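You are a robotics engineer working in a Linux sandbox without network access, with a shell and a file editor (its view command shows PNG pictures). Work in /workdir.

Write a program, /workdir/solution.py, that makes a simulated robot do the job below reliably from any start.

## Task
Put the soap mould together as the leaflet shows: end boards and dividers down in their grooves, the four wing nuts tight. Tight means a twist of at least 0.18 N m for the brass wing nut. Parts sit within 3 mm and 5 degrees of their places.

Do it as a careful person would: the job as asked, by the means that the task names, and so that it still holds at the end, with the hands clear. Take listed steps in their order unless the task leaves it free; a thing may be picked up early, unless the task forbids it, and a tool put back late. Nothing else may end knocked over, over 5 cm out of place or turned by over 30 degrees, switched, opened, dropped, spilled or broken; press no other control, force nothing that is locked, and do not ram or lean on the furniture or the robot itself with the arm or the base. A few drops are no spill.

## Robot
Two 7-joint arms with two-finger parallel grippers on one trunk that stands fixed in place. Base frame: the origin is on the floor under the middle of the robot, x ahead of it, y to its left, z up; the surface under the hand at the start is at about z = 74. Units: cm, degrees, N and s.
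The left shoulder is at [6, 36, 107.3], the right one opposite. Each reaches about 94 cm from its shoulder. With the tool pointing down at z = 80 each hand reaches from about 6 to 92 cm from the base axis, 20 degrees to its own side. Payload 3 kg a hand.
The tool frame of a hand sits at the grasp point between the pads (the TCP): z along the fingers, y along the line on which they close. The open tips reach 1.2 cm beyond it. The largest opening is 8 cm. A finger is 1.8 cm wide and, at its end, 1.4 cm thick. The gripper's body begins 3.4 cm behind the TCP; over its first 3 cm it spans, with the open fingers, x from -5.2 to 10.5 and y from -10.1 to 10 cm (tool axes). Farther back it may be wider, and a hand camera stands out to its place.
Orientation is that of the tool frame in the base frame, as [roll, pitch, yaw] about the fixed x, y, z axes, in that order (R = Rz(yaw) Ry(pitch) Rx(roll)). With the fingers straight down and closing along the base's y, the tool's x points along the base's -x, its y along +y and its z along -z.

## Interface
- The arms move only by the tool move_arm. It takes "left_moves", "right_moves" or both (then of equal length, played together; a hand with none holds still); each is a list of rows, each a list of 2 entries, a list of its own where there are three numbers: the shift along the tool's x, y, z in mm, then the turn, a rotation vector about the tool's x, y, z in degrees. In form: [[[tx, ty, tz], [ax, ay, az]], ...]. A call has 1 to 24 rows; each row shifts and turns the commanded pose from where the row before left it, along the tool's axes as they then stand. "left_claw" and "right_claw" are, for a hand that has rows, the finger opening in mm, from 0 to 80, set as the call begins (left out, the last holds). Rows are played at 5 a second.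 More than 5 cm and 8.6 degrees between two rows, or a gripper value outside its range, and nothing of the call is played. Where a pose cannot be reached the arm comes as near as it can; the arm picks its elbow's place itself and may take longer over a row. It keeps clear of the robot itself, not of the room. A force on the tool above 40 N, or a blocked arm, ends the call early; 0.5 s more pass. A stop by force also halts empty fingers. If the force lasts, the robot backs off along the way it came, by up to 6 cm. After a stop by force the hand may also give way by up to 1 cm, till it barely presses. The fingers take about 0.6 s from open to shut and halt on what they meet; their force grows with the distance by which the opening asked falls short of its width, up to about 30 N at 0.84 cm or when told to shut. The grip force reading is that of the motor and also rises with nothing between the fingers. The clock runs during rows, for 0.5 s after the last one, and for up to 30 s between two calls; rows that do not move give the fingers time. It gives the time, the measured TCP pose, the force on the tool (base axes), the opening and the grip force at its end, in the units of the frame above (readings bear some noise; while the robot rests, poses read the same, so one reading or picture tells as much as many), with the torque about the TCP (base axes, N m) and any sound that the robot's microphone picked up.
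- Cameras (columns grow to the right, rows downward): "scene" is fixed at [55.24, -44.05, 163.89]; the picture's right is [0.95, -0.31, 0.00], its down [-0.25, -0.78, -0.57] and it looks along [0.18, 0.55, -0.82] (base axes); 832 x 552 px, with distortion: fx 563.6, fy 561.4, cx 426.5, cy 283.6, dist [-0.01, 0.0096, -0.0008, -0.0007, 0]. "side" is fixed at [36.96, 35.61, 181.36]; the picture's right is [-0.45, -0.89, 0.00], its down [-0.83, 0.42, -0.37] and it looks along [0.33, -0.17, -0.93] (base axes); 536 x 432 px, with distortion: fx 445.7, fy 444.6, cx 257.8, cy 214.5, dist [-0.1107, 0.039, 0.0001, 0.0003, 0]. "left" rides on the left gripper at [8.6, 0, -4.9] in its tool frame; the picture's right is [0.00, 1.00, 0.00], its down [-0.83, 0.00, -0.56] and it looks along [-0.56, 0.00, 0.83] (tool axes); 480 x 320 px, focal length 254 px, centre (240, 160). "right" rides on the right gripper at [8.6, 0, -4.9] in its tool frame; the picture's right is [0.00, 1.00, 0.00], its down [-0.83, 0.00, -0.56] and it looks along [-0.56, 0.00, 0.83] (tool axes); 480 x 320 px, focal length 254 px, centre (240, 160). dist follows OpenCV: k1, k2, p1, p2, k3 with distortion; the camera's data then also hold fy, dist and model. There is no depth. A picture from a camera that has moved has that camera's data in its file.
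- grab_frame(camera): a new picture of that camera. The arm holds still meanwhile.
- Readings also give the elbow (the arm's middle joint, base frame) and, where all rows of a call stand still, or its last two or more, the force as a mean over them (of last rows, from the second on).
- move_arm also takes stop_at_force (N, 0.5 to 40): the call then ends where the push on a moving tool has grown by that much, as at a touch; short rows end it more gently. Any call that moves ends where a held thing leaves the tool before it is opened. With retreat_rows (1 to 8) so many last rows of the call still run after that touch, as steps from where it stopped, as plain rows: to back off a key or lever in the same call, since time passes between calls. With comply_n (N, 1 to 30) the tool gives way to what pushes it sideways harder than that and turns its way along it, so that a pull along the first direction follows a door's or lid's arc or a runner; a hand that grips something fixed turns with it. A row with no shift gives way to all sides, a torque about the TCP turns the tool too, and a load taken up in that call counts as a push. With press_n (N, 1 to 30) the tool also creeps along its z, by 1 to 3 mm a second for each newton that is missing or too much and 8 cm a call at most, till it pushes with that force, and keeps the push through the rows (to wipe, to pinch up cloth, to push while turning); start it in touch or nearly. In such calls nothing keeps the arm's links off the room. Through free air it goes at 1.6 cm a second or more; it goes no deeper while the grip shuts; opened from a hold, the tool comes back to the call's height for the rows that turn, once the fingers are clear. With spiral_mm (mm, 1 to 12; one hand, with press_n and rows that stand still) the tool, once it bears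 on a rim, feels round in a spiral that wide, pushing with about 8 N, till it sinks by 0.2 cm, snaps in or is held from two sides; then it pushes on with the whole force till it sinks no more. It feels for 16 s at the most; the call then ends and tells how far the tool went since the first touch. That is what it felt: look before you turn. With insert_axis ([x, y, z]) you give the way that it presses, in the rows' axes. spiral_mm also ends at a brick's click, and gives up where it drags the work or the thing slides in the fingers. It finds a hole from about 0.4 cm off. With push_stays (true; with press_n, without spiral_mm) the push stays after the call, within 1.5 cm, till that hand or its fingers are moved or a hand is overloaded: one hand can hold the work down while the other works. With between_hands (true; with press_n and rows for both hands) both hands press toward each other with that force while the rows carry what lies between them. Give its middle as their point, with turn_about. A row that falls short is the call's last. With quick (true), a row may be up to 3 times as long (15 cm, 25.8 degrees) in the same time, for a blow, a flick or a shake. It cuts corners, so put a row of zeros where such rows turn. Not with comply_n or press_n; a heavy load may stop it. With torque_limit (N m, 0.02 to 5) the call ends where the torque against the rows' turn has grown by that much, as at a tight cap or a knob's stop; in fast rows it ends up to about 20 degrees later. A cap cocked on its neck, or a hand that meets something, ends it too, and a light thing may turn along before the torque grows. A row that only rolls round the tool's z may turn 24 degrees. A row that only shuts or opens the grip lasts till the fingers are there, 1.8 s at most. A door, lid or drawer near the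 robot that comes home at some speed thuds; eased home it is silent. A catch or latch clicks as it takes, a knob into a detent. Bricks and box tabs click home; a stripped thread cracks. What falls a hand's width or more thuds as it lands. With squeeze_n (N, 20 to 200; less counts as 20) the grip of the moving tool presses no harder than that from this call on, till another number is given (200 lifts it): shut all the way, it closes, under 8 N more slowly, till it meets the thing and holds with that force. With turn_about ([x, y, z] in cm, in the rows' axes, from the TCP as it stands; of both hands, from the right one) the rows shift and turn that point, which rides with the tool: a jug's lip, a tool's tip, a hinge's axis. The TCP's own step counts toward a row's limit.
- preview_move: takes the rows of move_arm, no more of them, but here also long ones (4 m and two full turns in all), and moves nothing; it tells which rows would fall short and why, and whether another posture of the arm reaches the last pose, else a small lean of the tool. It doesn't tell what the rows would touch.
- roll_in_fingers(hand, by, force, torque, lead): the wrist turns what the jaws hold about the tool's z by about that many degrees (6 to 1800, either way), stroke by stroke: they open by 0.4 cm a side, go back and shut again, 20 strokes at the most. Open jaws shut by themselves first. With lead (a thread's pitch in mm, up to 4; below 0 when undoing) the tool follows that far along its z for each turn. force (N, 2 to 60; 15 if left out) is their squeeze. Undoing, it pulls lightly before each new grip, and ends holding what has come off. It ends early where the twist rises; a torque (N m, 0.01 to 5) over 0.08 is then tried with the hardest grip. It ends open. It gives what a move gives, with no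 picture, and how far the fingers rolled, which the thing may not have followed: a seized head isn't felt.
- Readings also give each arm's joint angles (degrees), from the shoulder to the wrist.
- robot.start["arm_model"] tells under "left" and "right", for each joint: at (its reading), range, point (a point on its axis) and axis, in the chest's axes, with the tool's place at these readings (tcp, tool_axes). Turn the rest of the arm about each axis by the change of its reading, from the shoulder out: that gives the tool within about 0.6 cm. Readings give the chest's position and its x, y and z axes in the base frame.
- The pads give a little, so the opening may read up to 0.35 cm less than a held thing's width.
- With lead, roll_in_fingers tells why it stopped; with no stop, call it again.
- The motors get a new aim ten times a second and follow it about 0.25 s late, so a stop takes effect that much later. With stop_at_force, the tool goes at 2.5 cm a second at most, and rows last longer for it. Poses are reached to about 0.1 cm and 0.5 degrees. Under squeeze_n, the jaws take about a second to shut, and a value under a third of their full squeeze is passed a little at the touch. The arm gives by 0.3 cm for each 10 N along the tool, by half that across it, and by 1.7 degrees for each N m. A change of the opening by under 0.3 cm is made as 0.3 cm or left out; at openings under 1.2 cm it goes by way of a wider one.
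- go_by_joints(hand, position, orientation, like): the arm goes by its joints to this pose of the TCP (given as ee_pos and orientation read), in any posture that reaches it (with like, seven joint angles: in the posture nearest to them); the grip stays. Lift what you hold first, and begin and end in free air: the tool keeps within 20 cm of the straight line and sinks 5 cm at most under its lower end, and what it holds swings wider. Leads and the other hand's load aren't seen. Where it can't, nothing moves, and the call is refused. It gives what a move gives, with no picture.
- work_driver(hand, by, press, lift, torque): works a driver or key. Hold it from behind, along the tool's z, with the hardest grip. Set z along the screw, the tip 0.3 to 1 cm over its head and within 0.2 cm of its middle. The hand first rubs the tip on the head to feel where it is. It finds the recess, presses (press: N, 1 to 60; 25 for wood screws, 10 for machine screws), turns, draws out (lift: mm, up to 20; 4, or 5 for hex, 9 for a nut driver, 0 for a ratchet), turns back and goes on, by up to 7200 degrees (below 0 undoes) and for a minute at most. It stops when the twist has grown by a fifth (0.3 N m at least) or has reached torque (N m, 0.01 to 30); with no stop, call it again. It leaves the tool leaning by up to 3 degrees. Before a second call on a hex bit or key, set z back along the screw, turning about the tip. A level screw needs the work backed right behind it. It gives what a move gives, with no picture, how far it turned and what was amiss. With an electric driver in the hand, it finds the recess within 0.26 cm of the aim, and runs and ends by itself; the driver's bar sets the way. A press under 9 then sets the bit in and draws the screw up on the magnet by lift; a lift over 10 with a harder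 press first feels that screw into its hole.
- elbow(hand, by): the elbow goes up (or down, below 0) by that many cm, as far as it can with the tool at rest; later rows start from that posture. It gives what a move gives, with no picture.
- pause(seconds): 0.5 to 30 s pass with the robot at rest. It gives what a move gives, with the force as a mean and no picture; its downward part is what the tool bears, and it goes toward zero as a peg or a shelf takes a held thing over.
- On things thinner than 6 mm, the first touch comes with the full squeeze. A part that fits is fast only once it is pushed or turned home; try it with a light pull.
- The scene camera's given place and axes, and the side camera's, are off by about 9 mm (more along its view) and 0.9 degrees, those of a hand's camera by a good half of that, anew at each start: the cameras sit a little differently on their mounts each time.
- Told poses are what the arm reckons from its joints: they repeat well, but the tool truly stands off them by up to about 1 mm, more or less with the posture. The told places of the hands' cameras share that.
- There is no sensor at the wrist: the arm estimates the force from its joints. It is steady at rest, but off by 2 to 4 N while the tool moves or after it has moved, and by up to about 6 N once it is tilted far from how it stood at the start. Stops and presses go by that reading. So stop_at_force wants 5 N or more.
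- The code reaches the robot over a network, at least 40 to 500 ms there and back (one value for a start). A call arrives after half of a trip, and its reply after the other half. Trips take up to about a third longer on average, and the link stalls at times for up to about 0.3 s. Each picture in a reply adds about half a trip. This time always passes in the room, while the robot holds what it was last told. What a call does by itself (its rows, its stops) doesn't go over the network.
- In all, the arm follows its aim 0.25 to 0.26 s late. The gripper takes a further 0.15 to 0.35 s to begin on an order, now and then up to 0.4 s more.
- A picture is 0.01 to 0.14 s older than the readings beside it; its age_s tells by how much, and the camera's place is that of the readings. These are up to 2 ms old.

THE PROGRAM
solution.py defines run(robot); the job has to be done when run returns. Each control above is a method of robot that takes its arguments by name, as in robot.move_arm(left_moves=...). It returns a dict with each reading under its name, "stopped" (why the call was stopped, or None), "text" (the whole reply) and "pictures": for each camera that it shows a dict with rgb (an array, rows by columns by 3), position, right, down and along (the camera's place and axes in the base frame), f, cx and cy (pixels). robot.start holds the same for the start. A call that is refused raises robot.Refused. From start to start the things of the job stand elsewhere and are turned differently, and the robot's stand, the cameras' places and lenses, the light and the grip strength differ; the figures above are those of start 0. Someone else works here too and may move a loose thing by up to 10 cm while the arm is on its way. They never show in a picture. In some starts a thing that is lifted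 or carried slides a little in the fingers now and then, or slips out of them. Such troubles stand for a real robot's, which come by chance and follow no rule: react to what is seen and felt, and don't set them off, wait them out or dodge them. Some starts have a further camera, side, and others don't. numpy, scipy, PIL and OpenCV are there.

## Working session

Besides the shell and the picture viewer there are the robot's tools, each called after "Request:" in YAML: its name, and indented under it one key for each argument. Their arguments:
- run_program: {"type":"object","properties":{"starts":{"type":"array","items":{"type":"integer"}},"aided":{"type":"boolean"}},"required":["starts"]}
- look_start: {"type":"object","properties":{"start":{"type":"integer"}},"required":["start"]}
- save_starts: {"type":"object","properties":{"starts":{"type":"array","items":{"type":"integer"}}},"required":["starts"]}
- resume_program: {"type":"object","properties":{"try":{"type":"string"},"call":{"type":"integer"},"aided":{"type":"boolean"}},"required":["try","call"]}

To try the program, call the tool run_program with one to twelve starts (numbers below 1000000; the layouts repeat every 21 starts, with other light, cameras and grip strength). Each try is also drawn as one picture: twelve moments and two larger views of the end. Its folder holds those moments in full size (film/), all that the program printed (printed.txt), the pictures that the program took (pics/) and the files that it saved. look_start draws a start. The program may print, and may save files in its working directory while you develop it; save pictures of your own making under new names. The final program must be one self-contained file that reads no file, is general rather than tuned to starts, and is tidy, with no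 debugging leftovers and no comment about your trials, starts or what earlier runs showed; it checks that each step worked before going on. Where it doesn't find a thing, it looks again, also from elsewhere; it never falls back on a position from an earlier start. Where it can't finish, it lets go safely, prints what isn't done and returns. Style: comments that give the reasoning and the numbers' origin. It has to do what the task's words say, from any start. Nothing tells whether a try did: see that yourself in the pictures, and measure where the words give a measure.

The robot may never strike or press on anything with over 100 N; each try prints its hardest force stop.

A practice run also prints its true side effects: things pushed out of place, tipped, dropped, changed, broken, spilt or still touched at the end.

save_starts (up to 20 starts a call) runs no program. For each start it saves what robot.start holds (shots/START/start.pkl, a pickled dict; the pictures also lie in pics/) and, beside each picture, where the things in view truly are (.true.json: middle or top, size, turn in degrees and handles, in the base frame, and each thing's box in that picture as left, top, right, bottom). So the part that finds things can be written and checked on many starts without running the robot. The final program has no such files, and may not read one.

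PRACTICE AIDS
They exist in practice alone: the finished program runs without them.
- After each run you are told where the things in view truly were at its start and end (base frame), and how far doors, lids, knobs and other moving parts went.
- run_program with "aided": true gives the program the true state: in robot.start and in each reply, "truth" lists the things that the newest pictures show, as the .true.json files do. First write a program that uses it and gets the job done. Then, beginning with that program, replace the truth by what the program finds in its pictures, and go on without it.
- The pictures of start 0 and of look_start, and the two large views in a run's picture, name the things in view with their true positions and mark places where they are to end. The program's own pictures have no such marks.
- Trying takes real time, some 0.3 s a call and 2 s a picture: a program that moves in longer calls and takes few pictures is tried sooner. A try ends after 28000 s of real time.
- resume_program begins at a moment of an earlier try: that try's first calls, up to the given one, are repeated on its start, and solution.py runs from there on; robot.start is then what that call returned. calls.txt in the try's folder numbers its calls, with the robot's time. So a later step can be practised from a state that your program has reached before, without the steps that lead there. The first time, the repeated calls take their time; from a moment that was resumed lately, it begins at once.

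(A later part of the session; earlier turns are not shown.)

```bash
cd /workdir; sed -n 291,540p src/i_job.py
```

```text
            k, seat = seats[goals.index(goal)]
            self.take(arm, board, grip)
            self.insert(arm, k, seat, SIDE_SIZE[2],
                        lambda view: self.between_grooves(arm, view, k) @ Pose(R=seat.R), short)
        return bool(plans)

    def move_board(self, board):
        """Sets a board on the bare table, better placed for the next grip; False if no hand can."""
        grips = fallen_grips(board)
        places = [place for hand in self.arms[::-1] for place in self.spots(board, hand, 30)]
        # An end board is stood upright, or first on its short edge. A divider is too thin to stand safely.
        edges = [0] + [90, -90] * bool(abs(board.pose.R[2, 1]) < 0.95) if board.shape is END else []
        ways = [(turn([angle, 0, 0]), 0.0) for angle in edges]
        # Else it is turned round and let go of as it lies, from as low as the hand can go.
        for R, drop in ways + [(turn([0, 0, 150]) @ board.pose.R, drop) for drop in (1.0, 5.0)]:
            rest = resting(board.shape, np.zeros(2), R)
            for grip in grips:
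                tool = rest @ grip.pose
                short = max(0.0, TABLE + 0.03 - tool(hand_points(grip.opening))[:, 2].min())
                if short <= drop and np.linalg.norm(tool.tool_lean) < 72:
                    if self.carry(board, [grip], [place @ rest.raised(short) for place in places]):
                        return True
        return False

    def between_grooves(self, arm, view, k):
        """Where a board belongs, from its two grooves as they stand: the sides have play on the studs."""
        ends = []
        for seat, side in sorted(self.bench.seated(SIDE).items()):
            fit([side], [view], self.bench.scene(arm.name), (0.05, 0.05, 0.0, 0.0, 0.0, 0.15), (0.2, 0.15))
            ends.append(side.pose([GROOVE_X[k] * (1, -1)[seat], 0, 0]))
        return Pose(np.mean(ends, 0), turn([0, 0, heading(ends[1] - ends[0]) - 90]))

    def insert(self, arm, k, seat, depth, place, short=0.0):
        """Slides the load down its studs or grooves, which are `depth` long, and lets go `short` of their end."""
        bench, thing = self.bench, arm.load
        self.over_mould(arm, seat.raised(depth + 2.2))

        def over_seat(view):
            self.relook(arm, bench.mould(), view=view)
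            return place(view).raised(depth + 0.3)
        # The holes and grooves take it from 1.5 mm off; if it catches, it is felt in with a wobble.
        for wobble in (0.0, 0.2, 0.3, 0.2, 0.35):
            self.line_up(arm, over_seat)
            top = arm.aim
            if self.enter(arm, wobble):
                bottom = arm.aim.at_height(top.p[2] - depth - 0.45 + short)
                arm.move(bottom, step=0.4, settle=1, stop_at_force=10)
                if arm.pose.distance(bottom) < 0.8:
                    break
            arm.move(top.raised(0.4), step=0.4)
        else:
            raise Failed(f'the {thing.shape.name} did not go in')
        self.release(arm)
        # Let go of, it slides the rest of the way by its weight.
        thing.pose = place(arm.look())
        self.relook(arm, [thing], SEATED)
        # One picture tells the height to 3 mm only; the last survey measures it from all sides.
        if not bench.sits(thing, k, 0.6):
            raise Failed(f'the {thing.shape.name} is not right down')
        thing.seat = k

    def enter(self, arm, wobble):
        """Lowers the load from 3 mm over its studs or grooves to 6 mm below that; True if both its ends followed."""
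        shape, top = arm.load.shape, arm.aim
        ends = np.array([shape.low, shape.high]) * [1, 1, 0]
        before = (arm.pose @ arm.load.pose)(ends)
        # If it catches, the arm gives: 3 mm too far make 6 N. The ends circle and swing at different paces.
        poses = line(top, top.raised(-0.4), 0.15)
        for t in np.linspace(0, 1, 24) if wobble else ():
            size = wobble * min(1, 5 * t, 10 * (1 - t))
            swing = np.degrees(size / shape.high.max()) * np.sin(2 * np.pi * 2.2 * t)
            shift = turn([0, 0, 360 * 3.2 * t]) @ [size, 0, -0.4 - 0.25 * t]
            poses.append(Pose(top.p + shift, turn([0, 0, swing]) @ top.R))
        arm.play(poses + line(poses[-1], top.raised(-0.9), 0.15) + [top.raised(-0.9)])
        view = arm.look()
        self.check_load(arm, view)
        sunk = (before - (view.tool @ arm.load.pose)(ends))[:, 2]
        print('    sunk', sunk)  # DEV
        return sunk.min() > 0.58

    # ------------------------------------------------------------ nuts
    def spots(self, thing, arm, count, route=None):
        """Poses at so many bare places that this arm reaches with ease, off the base's route; the best first."""
        bench = self.bench
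        xy = bench.fine.xy[::10, ::10].reshape(-1, 2)
        relief, radius = Relief(bench, [thing]), arm.kinematics.radius(xy)
        route = np.array([bench.state]) if route is None else route
        distance = base_distance(route[:, None], xy).min(0)
        bare = (relief.at(relief.room, xy) > 5) & (bench.inside(xy) > 7) & (distance > 6)
        able = bare & (radius > 52) & (radius < 75)
        # The hand's body reaches 11 cm to either side, so nearer to the mould it may have no room.
        best = xy[able][np.argsort(np.maximum(distance, 120 - 9 * distance)[able])]
        return [Pose.flat(x, y, 0, yaw) for x, y in best[:count] for yaw in range(0, 360, 30)]

    def move_nut(self, nut, route=None):
        """Takes a nut one step nearer to standing where a hand can take it from above; False if no hand can."""
        for hand in self.arms:
            places = self.spots(nut, hand, 150, route)
            if nut.pose.lean < 20:
                arm = self.carry(nut, top_grips(NUT), [place.raised(TABLE) for place in places])
            else:
                arm = places and (self.stand_nut(nut, places) or self.lay_nut(nut, places, hand))
            if arm:
                self.bench.things.remove(nut)
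                self.bench.find_nuts([arm.look()])
                return True
        return False

    def stand_nut(self, nut, places):
        """Only pads that face the wing tips can stand it up."""
        turning = lying_grip(nut.pose, 90, NUT_PICK_TILT)
        tilt = min(NUT_PLACE_TILT, NUT_PICK_TILT + nut.pose.lean - 10)
        stood = resting(NUT, np.zeros(2), down(0, tilt) @ turning.pose.R.T)
        stood = stood.raised(max(0.1, TABLE + 0.05 - (stood @ turning.pose)(BODY)[:, 2].min()))
        return self.carry(nut, [turning], [place @ stood for place in places])

    def lay_nut(self, nut, places, hand):
        """Lays a nut where that hand can stand it up, even if it lands a little turned."""
        relief, turning = Relief(self.bench, [nut]), lying_grip(nut.pose, 90, NUT_PICK_TILT)
        goals = [place @ nut.pose.shifted(nut.middle * [-1, -1, 0]) for place in places]
        goals = [goal for goal in goals if not goal.near(nut.pose, 3.0, 25.0)]
        for swing in (-15, 0, 15):
            turned = Pose(nut.middle, turn([0, 0, swing])) @ nut.pose.shifted(-nut.middle)
            grip = nut.pose.inverse() @ turned @ turning.pose
            able = self.can_come_down(hand, relief, [goal @ grip for goal in goals], turning.opening + 0.8)
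            goals = list(itertools.compress(goals, able))
        grips = self.any_grips(nut)
        return self.carry(nut, grips, goals) or self.carry(nut, grips, goals, strained=True)

    def any_grips(self, nut):
        """All ways to take a nut, the surest first."""
        if nut.pose.lean < 20:
            return top_grips(NUT)
        ways = [(yaw + flip, tilt) for yaw in (90, 0, 20, -20, 45, -45, 70, -70)
                for tilt in (0, 10, -10, 20, -20, 30) for flip in (0, 180)]
        # The hand gets farthest when it leans by 45 degrees straight away from its shoulder.
        ways += [(heading(nut.middle - arm.kinematics.shoulder) + 180 + yaw - nut.pose.yaw, tilt)
                 for tilt in (35, 40, 45, 50) for yaw in (0, 10, -10) for arm in self.arms]
        return [lying_grip(nut.pose, yaw, tilt) for yaw, tilt in ways]

    def fit_nuts(self):
        bench = self.bench
        for _ in range(40):
            if len(self.tight) == 4:
                return
            begun = set(bench.seated(NUT)) - self.tight
            # The nut that was moved last is seen through first.
            nuts = [] if begun else sorted(self.need(NUT)[::-1], key=lambda nut: nut.pose.lean > 20)
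            ready = [(arm, nut, grip) for arm in self.arms for nut in nuts if nut.pose.lean < 20
                     for grip in top_grips(NUT)[:2]
                     if self.can_come_down(arm, Relief(bench, [nut]), [nut.pose @ grip.pose], grip.opening)[0]]
            if (begun or ready) and self.bring_base_near(NUT):
                continue
            if begun:
                self.screw_down(self.left, min(begun))
                continue
            # The left hand reaches all studs, so those nearest the right one are kept for last.
            free = sorted({0, 1, 2, 3} - self.tight, key=lambda k: spare_reach(bench.state, [(self.right, STUDS[k])]))
            ready = [(plan, k) for plan in ready for k in free if spare_reach(bench.state, [(plan[0], STUDS[k])]) > 0]
            if ready:
                plan, k = ready[0]
                self.take(*plan)
                self.start_thread(plan[0], k)
            elif not any(self.move_nut(nut) for nut in nuts):
                self.move_nut(nuts[0], self.make_room(nuts[0], self.any_grips(nuts[0])))
        raise Failed('the wing nuts are not all on')

    def start_thread(self, arm, k):
        """Sets the held nut on its stud and turns it, pressing lightly, till the thread has it."""
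        bench, nut = self.bench, arm.load

        def over_stud(height):
            stud = bench.base.pose(STUDS[k])
            return Pose.flat(*stud + height * UP, arm.first_yaw(stud) + (Pose(R=down(0)) @ nut.pose).yaw)

        def seen_over_stud(view):
            self.relook(arm, bench.mould(), view=view)
            return over_stud(0.3)
        for _ in range(3):
            self.over_mould(arm, bench.base.pose.inverse() @ over_stud(2.5))
            self.line_up(arm, seen_over_stud)
            # The arm gives, so 3.5 mm too far press with about 7 N.
            arm.move(arm.aim.raised(-0.65), step=0.15, settle=1)
            before = arm.look().tool.p[2]
            arm.screw(bench.base.pose(STUDS[k]), 300, sink=300 / 360 * PITCH)
            tool = arm.look().tool
            print('    sank', before - tool.p[2])  # DEV
            # Five sixths of a turn draw it down by 1 mm.
            if before - tool.p[2] > 0.06:
                arm.move(arm.aim.at_height(tool.p[2]))
                self.release(arm)
                self.relook(arm, [nut], SEATED)
                if not bench.sits(nut, k):
                    raise Failed('the wing nut did not stay on its stud')
                nut.seat = k
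                return
        raise Failed('the wing nut did not take the thread')

    def screw_down(self, arm, k):
        """Turns a nut half a turn at a time till it is tight.

        The pads close on its body, so that their edges bear on the wings: held by its
        wing tips it slides out at about 0.35 N m.
        """
        bench = self.bench
        nut = bench.seated(NUT)[k]

        def grip():
            first = arm.first_yaw(nut.pose.p)
            return Pose([*nut.pose.p[:2], RIM + 1.5], down(first - (first - nut.pose.yaw) % 180))
        self.use(arm).travel(grip().raised(6), claw=NUT_SPAN + 1.2)
        self.relook(arm, bench.mould())
        self.relook(arm, [nut], SEATED)
        arm.travel(grip().raised(3))
        self.lower(arm, grip())
        arm.hold, twist = Grip(Pose(), NUT_SPAN), 0.0
        # The stud stands 7 mm over the rim, which makes 11 half turns.
        for _ in range(15):
            if not 0.2 < arm.grip(0, rows=5) < 1.9:
                raise Failed('the fingers missed the wing nut')
            slack = arm.torque[2]
            # While the hand turns, the reading wavers by 0.3 N m.
            free = arm.screw(arm.aim.p, min(180, arm.turn_left()), torque_limit=0.42)
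            # A stop lets go of the twist. It is built up again, 0.1 N m a step, to a
            # safe margin over the 0.18 asked for; at 0.9 the mould would turn on the table.
            for _ in range(0 if free else 8):
                if arm.torque[2] - slack > 0.45 or arm.turn_left() < 0:
                    break
                arm.screw(arm.aim.p, 6)
            # What the reading loses as the fingers open is the twist that the nut bore.
            twist = arm.torque[2]
            arm.grip(NUT_SPAN + 1.2)
            twist -= arm.torque[2]
            print('    twist', twist, free)  # DEV
            if not free and twist > 0.3:
                break
            # Under load the wings lag 15 degrees behind the pads.
            arm.roll(-15 * (not free) - 180 * (arm.turn_left() < 110))
        arm.hold = None
        arm.move(arm.aim.raised(7), step=2.0)
        nut.pose = Pose.flat(*nut.pose.p[:2], RIM, arm.aim.tool_yaw + 15)
        self.relook(arm, [nut], (0.2, 0.2, 0.3, 0.5, 0.5, 15.0))
        if twist <= 0.3 or nut.pose.p[2] > RIM + 0.3:
            raise Failed('the wing nut did not come tight')
        self.tight.add(k)


def run(robot):
    Job(robot).finish()
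```

```bash
cd /workdir; cat src/e_find.py src/f_bench.py
```

```text
# ---------------------------------------------------------------- finding the parts
def evidence(views, material, z, grid, hidden_by=()):
    """From -1 to 1 for each cell: do the views show that material there, at height z?"""
    points, channel = grid.points(z), MATERIALS.index(material)
    total = 0
    for view in views:
        image = np.ascontiguousarray(view.materials[..., [channel, -1]])
        for thing in hidden_by:
            for corners in thing.shape.corners:
                pixels = view.project(thing.seen_from(view)(corners))
                cv2.fillConvexPoly(image, cv2.convexHull(np.round(pixels).astype(np.int32)), (0, 0))
        total = total + view.sample(image, points)
    return np.float32((2 * total[..., 0] - total[..., 1]) / (total[..., 1] + 0.1))


def coverage(views, material, points):
    """The share of these points at which the views show that material."""
    total = sum(view.sample(view.materials[..., [MATERIALS.index(material), -1]], points[None]).sum((0, 1))
                for view in views)
    return total[0] / (total[1] + 0.1)


def candidates(solids, place, seen, grid, band, yaws, count):
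    """The best places on a map for the outline of some solids, as (score, pose); scores go up to 1.

    The material should fill the outline and be missing from a band around it.
    """
    corners = np.concatenate(solids)
    radius = int((np.linalg.norm(place(0, 0, 0)(corners)[:, :2], axis=1).max() + band) / grid.cell) + 2
    best, best_yaw = np.full(grid.shape, -np.inf), np.zeros(grid.shape)
    for yaw in yaws:
        fine = np.zeros((4 * (2 * radius + 1),) * 2, np.uint8)
        for solid in solids:
            cells = 4 * (place(0, 0, yaw)(solid)[:, 1::-1] / grid.cell + radius + 0.5) - 0.5
            cv2.fillConvexPoly(fine, cv2.convexHull(np.round(cells).astype(np.int32)), 1)
        away = cv2.distanceTransform(1 - fine, cv2.DIST_L2, 3) * grid.cell / 4
        around = np.float32((away > 0.25 * band) & (away < band))
        kernel = cv2.resize(np.float32(0.6 * fine / fine.sum() - 0.4 * around / around.sum()),
                            (2 * radius + 1,) * 2, interpolation=cv2.INTER_AREA) * 16
        score = cv2.filter2D(seen, -1, kernel, borderType=cv2.BORDER_CONSTANT)
        best_yaw[score > best] = yaw
        best = np.maximum(best, score)
    found = []
    for _ in range(count):
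        index = np.unravel_index(best.argmax(), grid.shape)
        pose = place(*grid.xy[index], best_yaw[index])
        found.append((best[index], pose))
        # The next place has to lie clear of this one.
        local = pose.inverse()(grid.points(pose(corners)[:, 2].mean()))
        best[np.linalg.norm(local - np.clip(local, corners.min(0), corners.max(0)), axis=-1) < band] = -np.inf
    return found


def resembles(colours, shape):
    """How well colours go with a board at all, and whether they are too light for anything but a divider."""
    red, green, blue = np.moveaxis(colours, -1, 0)
    light, yellow = colours.mean(-1), (green - blue) / (red + 0.1)
    if shape is END:
        return np.array([ramp(yellow, 0.14, 0.19) * ramp(yellow, 0.42, 0.36) * ramp(light, 0.25, 0.35)] * 2)
    grey = ramp((red - blue) / (red + blue + 0.01), 0.22, 0.16) * ramp(light, 0.25, 0.4)
    return np.array([grey, grey * ramp(light, 1.25, 1.45)])


def unexplained(views, shape, scene, points, known_ground):
    """For each of a 3D array of places, the views that show a board's colour there where the
    scene has none, less twice those that show another colour."""
    total, flat = 0, points.reshape(len(points), -1, 3)
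    for view in views:
        camera = view.pose
        rays = view.rays(np.stack(np.meshgrid(*map(np.arange, view.size)), -1)[::2, ::2]) @ camera.R.T
        depth, look = cast(camera.p, rays.reshape(-1, 3), [(thing.shape, thing.pose) for thing in scene])
        depth, look = depth.reshape(rays.shape[:2]), np.nan_to_num(look[:, :3], nan=1.9).reshape(rays.shape)
        seen = resembles(cv2.GaussianBlur(view.colours, (0, 0), 0.8)[::2, ::2], shape)
        new = (seen * (1 - resembles(look, shape))).max(0) * known_ground(camera.p + rays * depth[..., None])
        image = np.dstack([(new - 2 * (1 - seen[0])) * view.clear[::2, ::2], depth]).astype(np.float32)
        votes, met = np.moveaxis(cv2.remap(image, np.float32(view.project(flat) / 2), None, cv2.INTER_LINEAR), -1, 0)
        ahead = (flat - camera.p) @ camera.R[:, 2]
        total = total + votes * (ahead > 3) * (ahead < met + 0.3)
    return total.reshape(points.shape[:-1])


def plate_poses(shape, votes, corner, cell, count=8):
    """The poses at which a board gathers most votes, by letting random guesses breed."""
    rng, middle = np.random.default_rng(0), shape.middle
    _, width, height = shape.high - shape.low + 1.2
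    points = patch([0, -width / 2, -0.6], [0, width, 0], [0, 0, height], 0.9)
    inner = np.any([(points @ planes[:, :3].T + planes[:, 3] < 0).all(1) for planes in shape.planes], 0)
    around = np.clip(votes, 0, None)

    def score(p, R):
        index = np.moveaxis((p[:, None] + (points - middle) @ R.transpose(0, 2, 1) - corner) / cell, -1, 0)
        return (ndimage.map_coordinates(votes, index[..., inner], order=1, cval=-4).mean(1)
                - 0.3 * ndimage.map_coordinates(around, index[..., ~inner], order=1).mean(1))
    weight = around.ravel() ** 3 + 1e-9
    drawn = rng.choice(votes.size, 20000, p=weight / weight.sum())
    p = corner + cell * np.transpose(np.unravel_index(drawn, votes.shape))
    R = Rotation.random(len(p), random_state=0).as_matrix()
    best = np.argsort(-score(p, R))[:150]
    p, R = p[best], R[best]
    for size in np.geomspace(1.0, 0.1, 24):
        steps = size * rng.normal(size=(len(p), 30, 6)) * (np.arange(30) > 0)[:, None]
        p = (p[:, None] + 0.7 * steps[..., :3]).reshape(-1, 3)
        R = turn(14 * steps[..., 3:].reshape(-1, 3)) @ np.repeat(R, 30, 0)
        scores = score(p, R).reshape(-1, 30)
        best = scores.argmax(1) + 30 * np.arange(len(scores))
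        p, R = p[best], R[best]
    poses, taken = [], []
    for k in np.argsort(-scores.max(1)):
        pose = Pose(p[k] - R[k] @ middle, R[k])
        outline = pose(np.concatenate(shape.corners))
        distinct = all(cdist(outline, other).min(1).max() > 1.2 for other in taken)
        if distinct and len(poses) < count and scores[k].max() > 0.15:
            poses.append(pose)
            taken.append(outline)
    return poses


def edge_offsets(view, thing, scene, reach):
    """Where the picture shows the model's edges, within `reach` cm of where they are expected.

    Returns the edge points that should show, their offsets in pixels (nan if none
    was found) and how each offset grows as its point shifts in the base frame.
    """
    camera, pose = view.pose, thing.seen_from(view)
    points = pose(thing.shape.points)
    pixels, depth = view.project(points), camera.inverse()(points)[:, 2]
    along = view.project(points + 0.01 * thing.shape.tangents @ pose.R.T) - pixels
    column, row = np.clip(np.round(pixels).astype(int), 0, view.size - 1).T
    index = np.flatnonzero((depth > 3) & (pixels > 3).all(1) & (pixels < view.size - 4).all(1)
                           & view.clear[row, column] & (np.linalg.norm(along, axis=1) * depth > 0.002 * view.f))
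    pixels, depth, along = pixels[index], depth[index], unit(along[index])
    across = along[:, ::-1] * [-1, 1]

    # An edge counts if nothing hides it and the models promise a clean step in colour across it.
    beside = view.rays(pixels + np.array([-1.5, -0.2, 0.2, 1.5])[:, None, None] * across) @ camera.R.T
    met, looks = cast(camera.p, beside.reshape(-1, 3), [(t.shape, t.seen_from(view)) for t in scene])
    met, looks = met.reshape(4, -1)[1:3] - depth, looks.reshape(4, -1, 4)
    step, wide = looks[2] - looks[1], looks[3] - looks[0]
    size, cue = np.linalg.norm(step[:, :3], axis=1), unit(step[:, :3])
    # Brass is dull or dazzling by turns; its cue is the yellow beyond that of the background.
    brass = np.abs(step[:, 3]) > 0.5
    red, green, blue, _ = np.where(step[:, 3:] > 0, looks[1], looks[2]).T
    cue[brass] = (step[:, 3:] * np.c_[(blue - green) / red, np.ones_like(red), -np.ones_like(red)])[brass]
    size[brass] = 0.25
    # The hand's shadow changes the looks of what it holds, so there any step will do.
    shaded = bool(thing.holder) and thing.shape is not NUT
    useful = ((met.max(0) > -0.15) & (met.min(0) > -0.6) & (met.min(0) < 0.6)
              & (brass | (size > (0.15 if shaded else 0.6))) & (np.linalg.norm(step - wide, axis=1) < 0.5 * size))
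    index, pixels, depth, along, across, size, cue = (
        a[useful] for a in (index, pixels, depth, along, across, size, cue))
    if not len(index):
        return index, np.zeros(0), np.zeros((0, 3))

    span = np.clip(reach * view.f / depth, 2.5, 30)
    shifts = np.arange(-int(2 * span.max()) - 6, int(2 * span.max()) + 7) / 2
    line = pixels[:, None] + shifts[:, None] * across[:, None]
    profile = sum(cv2.remap(view.colours, np.float32(line + k * along[:, None]), None, cv2.INTER_CUBIC,
                            borderMode=cv2.BORDER_REPLICATE) for k in (-1, 0, 1)) / 3
    slope = 2 * ndimage.gaussian_filter1d(profile, 1.8, axis=1, order=1)
    slope = np.linalg.norm(slope, axis=2) if shaded else np.einsum('nkc,nc->nk', slope, cue)
    # Blur spreads a step over 3 to 5 pixels; a slope of a third of that still counts.
    least = 0.025 if shaded else 0.08 * size[:, None]
    is_peak = (slope == ndimage.maximum_filter1d(slope, 3, axis=1)) & (slope > least)
    merit = is_peak * slope * np.clip(1 - (shifts / span[:, None]) ** 2, 0, 1)
    rows, peak = np.arange(len(index)), np.clip(merit.argmax(1), 1, len(shifts) - 2)
    offsets = shifts[peak] + vertex(*(slope[rows, peak + k] for k in (-1, 0, 1))) / 2
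    offsets[merit.max(1) <= 0] = np.nan
    sight = view.rays(pixels)[:, :2]
    growth = np.c_[across, -(across * sight).sum(1)] * (view.f / depth)[:, None]
    return index, offsets, growth @ camera.R.T


# How far a thing may be off in x, y, z and about these axes, in the frame that its pose is given in.
STANDING = (1.0, 1.0, 0.05, 0.0, 0.0, 6.0)
SEATED = (0.2, 0.2, 0.3, 0.5, 0.5, 3.0)
ANYHOW = (1.0, 1.0, 1.0, 15.0, 15.0, 15.0)
IN_SLOT = (0.5, 0.5, 0.05, 0.5, 0.5, 2.0)
SEARCHING, TRACKING = (1.5, 0.8, 0.4, 0.2), (0.5, 0.25, 0.15)


def fit(things, views, scene, freedom=STANDING, reaches=TRACKING):
    """Moves the things, as one, till their edges meet those in the views.

    Returns the share of the expected edge points that are then met.
    """
    first = things[0]
    scene = [t for t in scene if t not in things] + things
    scale = np.r_[freedom[:3], np.radians(freedom[3:])]
    moved, share = np.zeros(6), 0.0
    for reach in reaches:
        # A held thing pivots between the pads.
        pivot = np.zeros(3) if first.holder else first.middle
        rows, offsets = [], []
        for view, thing in itertools.product(views, things):
            index, offset, growth = edge_offsets(view, thing, scene, reach)
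            growth = growth @ view.tool.R if first.holder else growth
            rows.append(np.c_[growth, np.cross(thing.pose(thing.shape.points[index]) - pivot, growth)])
            offsets.append(offset)
        rows, offsets = np.concatenate(rows), np.concatenate(offsets)
        found = np.isfinite(offsets)
        if found.sum() < 8:
            return 0.0
        J, offsets, step = rows[found] * scale, offsets[found], np.zeros(6)
        for tolerance in np.geomspace(max(1.0, np.median(np.abs(offsets)) * 2), 0.7, 6):
            weight = 1 / (1 + ((offsets - J @ step) / tolerance) ** 2)
            step = np.linalg.solve(J.T @ (weight[:, None] * J) + np.eye(6), J.T @ (weight * offsets) - moved)
        moved += step
        R = turn(np.degrees((step * scale)[3:]))
        for thing in things:
            thing.pose = Pose(pivot + (step * scale)[:3] - R @ pivot, R) @ thing.pose
        # An edge is met within a pixel and a half, or within a mm where that is more.
        slack = np.maximum(1.5, 0.1 * np.linalg.norm(rows[found, :3], axis=1))
        share = (np.abs(offsets - J @ step) < slack).sum() / max(len(found), 20)
    return share


# ---------------------------------------------------------------- what stands where
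# The share of met edges is 0.8 or more for a part that is there, and mostly under 0.5 for a wrong guess.
FOUND = 0.62
# Less will do for a part that turns out to be just where it was; an empty place gives under 0.3.
STILL_THERE = 0.45
HALF_TURN = Pose.flat(0, 0, 0, 180)
PARTS = {BASE: 1, BLOCK: 1, SIDE: 2, END: 2, DIVIDER: 4, NUT: 4}
STUDS = np.array([[x, y, STUD_HEIGHT] for x in (-STUD_X, STUD_X) for y in (-STUD_Y, STUD_Y)])


def standing(x, y, yaw):
    return Pose.flat(x, y, TABLE, yaw)


def side_seat(k):
    """In the base's frame; the grooves face inward."""
    return Pose.flat(0, (-STUD_Y, STUD_Y)[k], BASE_SIZE[2], 180 * k)


def board_seat(k):
    return Pose([GROOVE_X[k], 0, BASE_SIZE[2]])


def nut_seats(k):
    """A nut may point any way on its stud, and be up to 7 mm short of the rim."""
    return [Pose.flat(*STUDS[k, :2], RIM - TABLE + 0.2, yaw) for yaw in range(0, 180, 15)]


def slot(k):
    return Pose([SLOT_X[k], 0, SLOT_FLOOR])


def circle_points(radius):
    return np.insert(circle(0, 0, radius), 2, 0, axis=1)


class Bench:
    """The table and the things on it."""

    def __init__(self):
        self.coarse, self.fine = Grid(0.5), Grid(0.2)
        self.things = []
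        self.front = self.right = self.left = self.backdrop = None

    def all(self, shape):
        return [thing for thing in self.things if thing.shape is shape]

    def loose(self, shape):
        return [thing for thing in self.all(shape) if thing.seat is None]

    def seated(self, shape):
        return {thing.seat: thing for thing in self.all(shape) if thing.seat is not None}

    def missing(self, shape):
        return PARTS[shape] - len(self.all(shape))

    def at(self, pose):
        return any(np.linalg.norm(thing.pose.p - pose.p) < 1.5 for thing in self.things)

    @property
    def base(self):
        return next(iter(self.all(BASE)), None)

    @property
    def block(self):
        return next(iter(self.all(BLOCK)), None)

    @property
    def state(self):
        """The base's x, y and yaw."""
        return np.append(self.base.pose.p[:2], self.base.pose.yaw)

    def scene(self, holder=None):
        return [t for t in self.things if t.holder in (None, holder)]

    def mould(self):
        """The base and what has been put on it."""
        return [self.base] + [t for t in self.things if t.seat is not None]

    def rack(self):
        """The block and the boards that are still in it."""
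        return self.all(BLOCK) + [t for t in self.things if t.racked]

    def inside(self, xy):
        """How far a place lies inside the table's edges."""
        x, y = xy[..., 0], xy[..., 1]
        return np.minimum.reduce([x - self.front, y - self.right, self.left - y])

    def find_table(self, views):
        """Its edges, where the grey top gives way to the orange floor, and the things along its back."""
        grid = self.fine
        filled = evidence(views, 'filled', TABLE, grid)
        xs, ys = grid.xy[:, 0, 0], grid.xy[0, :, 1]
        bare_rows = np.median(filled[:, np.abs(ys - 5) < 45], axis=1) < -0.5
        self.front = xs[bare_rows.argmax()]
        strip = filled[(xs > self.front + 3) & (xs < self.front + 18)]
        bare_columns = ndimage.binary_opening(np.percentile(strip, 30, axis=0) < -0.8, np.ones(10))
        self.right, self.left = ys[bare_columns][[0, -1]]
        # The leaflet leans back by 30 degrees from its white lower edge; the job's parts end at about x = 90.
        white = ndimage.binary_opening(evidence(views, 'board top', TABLE, grid) > 0, np.ones((3, 30)))
        behind = np.maximum.accumulate(white & (grid.xy[..., 0] > 88), axis=0)
        behind = ndimage.binary_dilation(behind, np.ones((5, 15))) | (grid.xy[..., 0] > 106)
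        self.backdrop = TABLE + np.minimum(behind * 1.5 + behind.cumsum(0) * grid.cell / np.tan(np.radians(30)), 28)

    def places(self, views, material, z, shape, place, yaws, count):
        """Where a shape may be, going by where its material shows at height z."""
        grid = self.coarse if shape.high[0] > 10 else self.fine
        seen = evidence(views, material, z, grid, self.scene())
        # A side may stand out over the table's edge; the yellow tape along that edge would pass for brass.
        seen = np.where(self.inside(grid.xy) > {SIDE: -3.0, NUT: 2.8}.get(shape, 0.0), seen, np.float32(0))
        found = candidates(shape.corners, place, seen, grid, 1.0 if shape is NUT else 1.5, yaws, count)
        return [pose for score, pose in found if score > 0.25]

    def add(self, shape, poses, views, freedom=STANDING, reaches=SEARCHING, others=(), least=FOUND):
        """Takes the guess that fits the views best as a new thing, if any fits and one is missing."""
        if not self.missing(shape):
            return None
        things = [Thing(shape, pose) for pose in poses]
        shares = [fit([thing], views, self.scene() + list(others), freedom, reaches) for thing in things]
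        best = things[np.argmax(shares)]
        print('  add', shape.name, best.middle, np.round(shares, 2))  # DEV
        if max(shares) < least or any(np.linalg.norm(t.middle - best.middle) < 1.5 for t in self.things):
            return None
        self.things.append(best)
        return best

    def locate_mould(self, views, mould):
        """Moves the base, and what was on it when last seen, to where the views show it, the same way round."""
        base = mould[0]
        last = base.pose

        def guesses():
            yield from [last] if last else []
            for z in (TABLE + 1, RIM - 2):
                yield from self.places(views, 'filled', z, BASE, standing, np.arange(0, 180, 2), 3)
        parts = [(thing.shape, last.inverse() @ thing.pose) for thing in mould[1:]]
        # A side may have got on to its studs unnoticed.
        builds = [parts] + [parts + [(SIDE, side_seat(k))] for k in (0, 1) if last and len(parts) < 2]
        for pose in guesses():
            if last and abs(wrap(pose.yaw - last.yaw)) > 90:
                pose = pose @ HALF_TURN
            groups = [[Thing(BASE, pose)] + [Thing(shape, pose @ place) for shape, place in build] for build in builds]
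            shares = [fit(group, views, self.things, reaches=SEARCHING) for group in groups]
            print('  base', pose.p, np.round(shares, 2))  # DEV
            if max(shares) > FOUND:
                base.pose = last or Pose()
                return place_together(mould, groups[np.argmax(shares)][0].pose)
        raise Failed('the base was not found')

    def follow_mould(self, views, holder):
        """Finds the mould again while a hand holds a part."""
        known, mould = self.things, self.mould()
        self.things = [thing for thing in known if thing.holder == holder]
        try:
            self.locate_mould(views, mould)
        finally:
            self.things = known

    def find_block(self, views, last):
        """The light tops of its boards give it away; with few of them left, its own outline does."""
        def boards(pose):
            return [Thing(shape, pose @ slot(k)) for k, shape in enumerate(BOARDS)]

        def guesses():
            yield from [last] if last else []
            seen = evidence(views, 'board top', TABLE + SLOT_FLOOR + END_SIZE[2], self.fine, self.scene())
            seen[self.inside(self.fine.xy) <= 0] = 0
            solids = [board.solids()[0] for board in boards(Pose())]
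            yield from (pose for _, pose in candidates(solids, standing, seen, self.fine, 1.5, np.arange(0, 180, 3), 3))
            yield from self.places(views, 'filled', TABLE + 1.5, BLOCK, standing, np.arange(0, 180, 2), 5)
        for pose in guesses():
            if block := self.add(BLOCK, [pose], views, others=boards(pose)):
                every = boards(block.pose)
                for board in every:
                    others = [b for b in every if b is not board and not self.at(b.pose)]
                    if found := self.add(board.shape, [board.pose], views, IN_SLOT, SEARCHING[1:], others):
                        found.racked = True
                return

    def find_seated(self, views, shape, seats, before):
        """Parts of this shape in their seats, which are given by their numbers in the base's frame.

        `before` is what was on the base when it was last seen.
        """
        others = [thing for thing in before if shape is SIDE and thing.shape is not SIDE]
        for k, poses in seats.items():
            least = STILL_THERE if any(thing.shape is shape and thing.seat == k for thing in before) else FOUND
            self.add(shape, [self.base.pose @ pose for pose in poses], views, SEATED, SEARCHING[2:], others, least)
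            for thing in self.loose(shape):
                if self.sits(thing, k):
                    thing.seat = k

    def sits(self, thing, k, within=0.28):
        """Whether a part is down in that seat; the task allows 3 mm. A nut need only be on its stud."""
        place = self.base.pose.inverse() @ thing.pose
        if thing.shape is NUT:
            return np.linalg.norm(place.p[:2] - STUDS[k, :2]) < 0.4 and place.lean < 8
        seat = side_seat(k) if thing.shape is SIDE else board_seat(k)
        return np.linalg.norm(place.p - seat.p) < within and place.lean < 2.5

    def find_all(self, views):
        """Works out afresh where every part is, whatever has happened to it."""
        mould, last_block = self.mould() if self.base else [Thing(BASE, None)], self.block and self.block.pose
        known, self.things = self.things, []
        if self.front is None:
            self.find_table(views)
        try:
            self.locate_mould(views, mould)
        except Failed:
            self.things = known
            raise
        self.things, pose = mould[:1], mould[0].pose
        rim = np.linspace([-11, -0.3, SIDE_SIZE[2]], [11, -0.3, SIDE_SIZE[2]], 12)
        seats = {k: [side_seat(k)] for k in (0, 1) if coverage(views, 'beech top', (pose @ side_seat(k))(rim)) > 0.5}
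        self.find_seated(views, SIDE, seats, mould[1:])
        framed = len(self.mould()) == 3
        grooves = {shape: {k: [board_seat(k)] for k in range(6) if framed and BOARDS[k] is shape}
                   for shape in (DIVIDER, END)}
        for shape, seats in grooves.items():
            self.find_seated(views, shape, seats, mould[1:])
        if framed:
            brass = [coverage(views, 'brass', pose(stud + circle_points(0.6))) for stud in STUDS]
            self.find_seated(views, NUT, {k: nut_seats(k) for k in range(4) if brass[k] > 0.2}, mould[1:])
        self.find_block(views, last_block)
        if self.missing(SIDE):
            yaws = np.arange(0, 180, 1.5)
            for pose in self.places(views, 'beech top', TABLE + SIDE_SIZE[2], SIDE, standing, yaws, 4):
                self.add(SIDE, [pose, pose @ HALF_TURN], views)
        self.find_nuts(views)
        for shape, seats in grooves.items():
            while self.missing(shape) and self.find_fallen(views, shape):
                # It may have hidden one that is in its grooves.
                self.find_seated(views, shape, seats, mould[1:])

    def find_fallen(self, views, shape):
        """A board that lies or leans anyhow, on the table or on the other things."""
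        def known_ground(points):
            backdrop = self.backdrop[tuple(np.moveaxis(self.fine.cells(points), -1, 0))]
            return (self.inside(points) > 0) & (backdrop < TABLE + 0.1)
        grid = self.coarse
        points = np.stack([grid.points(TABLE + 0.2 + grid.cell * k) for k in range(-1, 32)], 2)
        votes = unexplained(views, shape, self.scene(), points, known_ground)
        votes[~known_ground(points) | (points[..., 2] < TABLE)] = -2
        poses = plate_poses(shape, votes, points[0, 0, 0], grid.cell)
        # An end board is the same either way up.
        flip = Pose([0, 0, shape.high[2]], turn([180, 0, 0]))
        poses = [pose @ flip if shape is END and pose.lean > 90 else pose for pose in poses]
        return poses and self.add(shape, poses, views, ANYHOW)

    def find_nuts(self, views):
        def guesses():
            yield from self.places(views, 'brass', TABLE + 0.6, NUT, lying_nut, np.arange(0, 360, 12), 8)
            yield from self.places(views, 'brass', TABLE + 1.0, NUT, standing, np.arange(0, 180, 12), 8)
        for pose in guesses() if self.missing(NUT) else ():
            x, y, _ = Thing(NUT, pose).middle
            self.add(NUT, [lying_nut(x, y, pose.yaw, rest) for rest in NUT_RESTS] + [standing(x, y, pose.yaw)], views)
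            if not self.missing(NUT):
                break
```

```bash
cd /workdir; cat src/d_shapes.py
```

```text
# ---------------------------------------------------------------- models of the parts
# A look is [red, green, blue, is brass], of a top face and of a flank: medians over
# white-balanced pictures, with the table at 1. Steel mirrors too much to have one.
TABLE_LOOK = np.array([1.0, 1.0, 1.0, 0.0])
BEECH = ([1.65, 1.26, 0.86, 0], [0.83, 0.59, 0.36, 0])
WALNUT = ([0.65, 0.44, 0.34, 0], [0.28, 0.18, 0.13, 0])
WHITE = ([1.95, 1.84, 1.77, 0], [0.81, 0.75, 0.71, 0])
HOLE = ([0.26, 0.15, 0.05, 0],) * 2
BRASS = ([0.94, 0.63, 0.19, 1],) * 2
STEEL = ([np.nan] * 4,) * 2


def rectangle(x0, x1, y0, y1):
    return np.array([[x0, y0], [x1, y0], [x1, y1], [x0, y1]])


def circle(x, y, radius, corners=12):
    angle = np.arange(corners) * 2 * np.pi / corners
    return np.c_[x + radius * np.cos(angle), y + radius * np.sin(angle)]


def patch(corner, first, second, spacing):
    """Points over a parallelogram."""
    u, v = (np.linspace(0, 1, int(np.linalg.norm(side) / spacing) + 2) for side in (first, second))
    return (np.array(corner) + u[:, None, None] * first + v[:, None] * second).reshape(-1, 3)


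def prism(outline, low, high, axis=2, upper=None):
    """The two rings of corners of an outline that is drawn out along an axis."""
    upper = outline if upper is None else upper
    return np.array([np.insert(np.array(ring, float), axis, level, 1)
                     for ring, level in ((outline, low), (upper, high))])


def box(size):
    return prism(rectangle(-size[0] / 2, size[0] / 2, -size[1] / 2, size[1] / 2), 0, size[2])


class Shape:
    """Convex solids with their looks, and points along the edges that a picture may show."""

    def __init__(self, name, solids, outlines, spacing=0.3):
        self.name = name
        self.corners = [rings.reshape(-1, 3) for rings, _ in solids]
        self.planes = [np.unique(ConvexHull(c).equations.round(6), axis=0) for c in self.corners]
        self.looks = [np.array(look, float) for _, look in solids]
        every = np.concatenate(self.corners)
        self.low, self.high = every.min(0), every.max(0)
        self.middle = (self.low + self.high) / 2
        points, tangents = [], []
        for lower, upper in outlines:
            starts = np.concatenate([lower, upper, lower])
            ends = np.concatenate([np.roll(lower, 1, 0), np.roll(upper, 1, 0), upper])
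            for a, b in zip(starts, ends):
                length = np.linalg.norm(b - a)
                # Long edges get fewer points a cm, so that the short ones count too.
                count = int(np.ceil(np.sqrt(length * 0.5) / spacing)) if length > 0.1 else 0
                points += [a + (b - a) * (k + 1) / (count + 1) for k in range(count)]
                tangents += [(b - a) / length] * count
        self.points, self.tangents = np.array(points), np.array(tangents)


def base_shape():
    studs = [(prism(circle(x, y, STUD_RADIUS, 8), 0, STUD_HEIGHT), STEEL)
             for x in (-STUD_X, STUD_X) for y in (-STUD_Y, STUD_Y)]
    # It stands on 2 mm feet, and its bevelled edges show 1 mm inside its faces.
    slab = box(BASE_SIZE)
    slab[:, :, 2] = [[0.3], [BASE_SIZE[2] - 0.1]]
    return Shape('base', [(slab, WALNUT)] + studs, [slab], 0.15)


def side_shape():
    """Grooves on its +y face."""
    length, width, height = SIDE_SIZE
    face, back = width / 2, width / 2 - GROOVE_DEPTH
    walls = [x + s * w / 2 for x, w in zip(GROOVE_X, GROOVE_WIDTH) for s in (-1, 1)]
    lands = np.reshape([-length / 2] + walls + [length / 2], (-1, 2))
    outline = [(length / 2, -face), (-length / 2, -face)]
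    for x0, x1 in lands:
        outline += [(x0, back), (x0, face), (x1, face), (x1, back)]
    del outline[2], outline[-1]
    solids = [rectangle(-length / 2, length / 2, -face, back)] + [rectangle(*x, back - 0.01, face) for x in lands]
    holes = [prism(circle(x, 0, HOLE_RADIUS), height - 0.01, height + 0.002) for x in (-STUD_X, STUD_X)]
    return Shape('side', [(prism(s, 0, height), BEECH) for s in solids] + [(hole, HOLE) for hole in holes],
                 [prism(outline, 0, height)] + holes)


def divider_shape():
    thickness, width, height = DIVIDER_SIZE
    half, tab, top = width / 2, TAB_WIDTH / 2, height + TAB_HEIGHT
    outline = [(-half, 0), (half, 0), (half, height), (tab, height),
               (tab, top), (-tab, top), (-tab, height), (-half, height)]
    slabs = [prism(o, -thickness / 2, thickness / 2, 0)
             for o in (rectangle(-half, half, 0, height), rectangle(-tab, tab, height - 0.01, top), outline)]
    return Shape('divider', [(slab, WHITE) for slab in slabs[:2]], slabs[2:], 0.15)


def nut_shape():
    wing = np.array([(0.7, 0.25), (1.4, 0.65), (1.9, 1.4), (1.75, 1.9), (1.4, 2.05), (1.0, 1.9), (0.62, 1.0)])
    solids = [prism(circle(0, 0, 0.8, 16), 0, 1.0, upper=circle(0, 0, 0.63, 16))]
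    solids += [prism(wing * [side, 1], -0.17, 0.17, 1) for side in (1, -1)]
    return Shape('wing nut', [(solid, BRASS) for solid in solids], solids, 0.2)


BASE, SIDE, DIVIDER, NUT = base_shape(), side_shape(), divider_shape(), nut_shape()
END = Shape('end board', [(box(END_SIZE), BEECH)], [box(END_SIZE)], 0.15)
BLOCK = Shape('slotted block', [(box(BLOCK_SIZE), WALNUT)], [box(BLOCK_SIZE)], 0.15)
BOARDS = (END, DIVIDER, DIVIDER, DIVIDER, DIVIDER, END)


def lying_nut(x, y, yaw, rest=NUT_RESTS[0]):
    """A nut on its side; x, y is under its middle."""
    lean, roll, height = rest
    R = turn([0, 0, yaw]) @ turn([lean, 0, 0]) @ turn([0, 0, roll])
    return Pose(np.array([x, y, TABLE + height]) - R @ [0, 0, 1.05], R)


class Thing:
    """A part and where it is: in the base frame, or in the tool frame of the hand that holds it."""

    def __init__(self, shape, pose):
        self.shape, self.pose = shape, pose
        self.holder = None  # the name of the hand that holds it
        self.seat = None  # the number of its place in the mould, once it is there
        self.racked = False  # whether it stands in a slot of the block

    def seen_from(self, view):
        return view.tool @ self.pose if self.holder else self.pose

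    def solids(self):
        return [self.pose(corners) for corners in self.shape.corners]

    @property
    def middle(self):
        return self.pose(self.shape.middle)


def place_together(things, pose):
    """Gives the first thing this pose; the others keep their places on it."""
    change = pose @ things[0].pose.inverse()
    for thing in things:
        thing.pose = change @ thing.pose


def cast(origin, rays, placed):
    """How far each ray gets among the (shape, pose) pairs, and the look of what it meets."""
    depth = np.where(rays[:, 2] < -1e-3, (TABLE - origin[2]) / np.minimum(rays[:, 2], -1e-3), 1e3)
    look = np.tile(TABLE_LOOK, (len(rays), 1))
    for shape, pose in placed:
        start, local = pose.inverse()(origin), rays @ pose.R + 1e-9
        slabs = (np.array([shape.low, shape.high])[:, None] - start) / local
        near = np.flatnonzero(slabs.min(0).max(1) < slabs.max(0).min(1))
        for planes, looks in zip(shape.planes, shape.looks) if len(near) else ():
            slope = local[near] @ planes[:, :3].T
            at = -(planes[:, :3] @ start + planes[:, 3]) / slope
            entries = np.where(slope < 0, at, -np.inf)
            entry = entries.max(1)
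            hit = (entry > 0) & (entry < np.where(slope > 0, at, np.inf).min(1)) & (entry < depth[near])
            upward = np.clip(planes[entries[hit].argmax(1), :3] @ pose.R[2], 0, 1)[:, None]
            depth[near[hit]], look[near[hit]] = entry[hit], upward * looks[0] + (1 - upward) * looks[1]
    return depth, look
```

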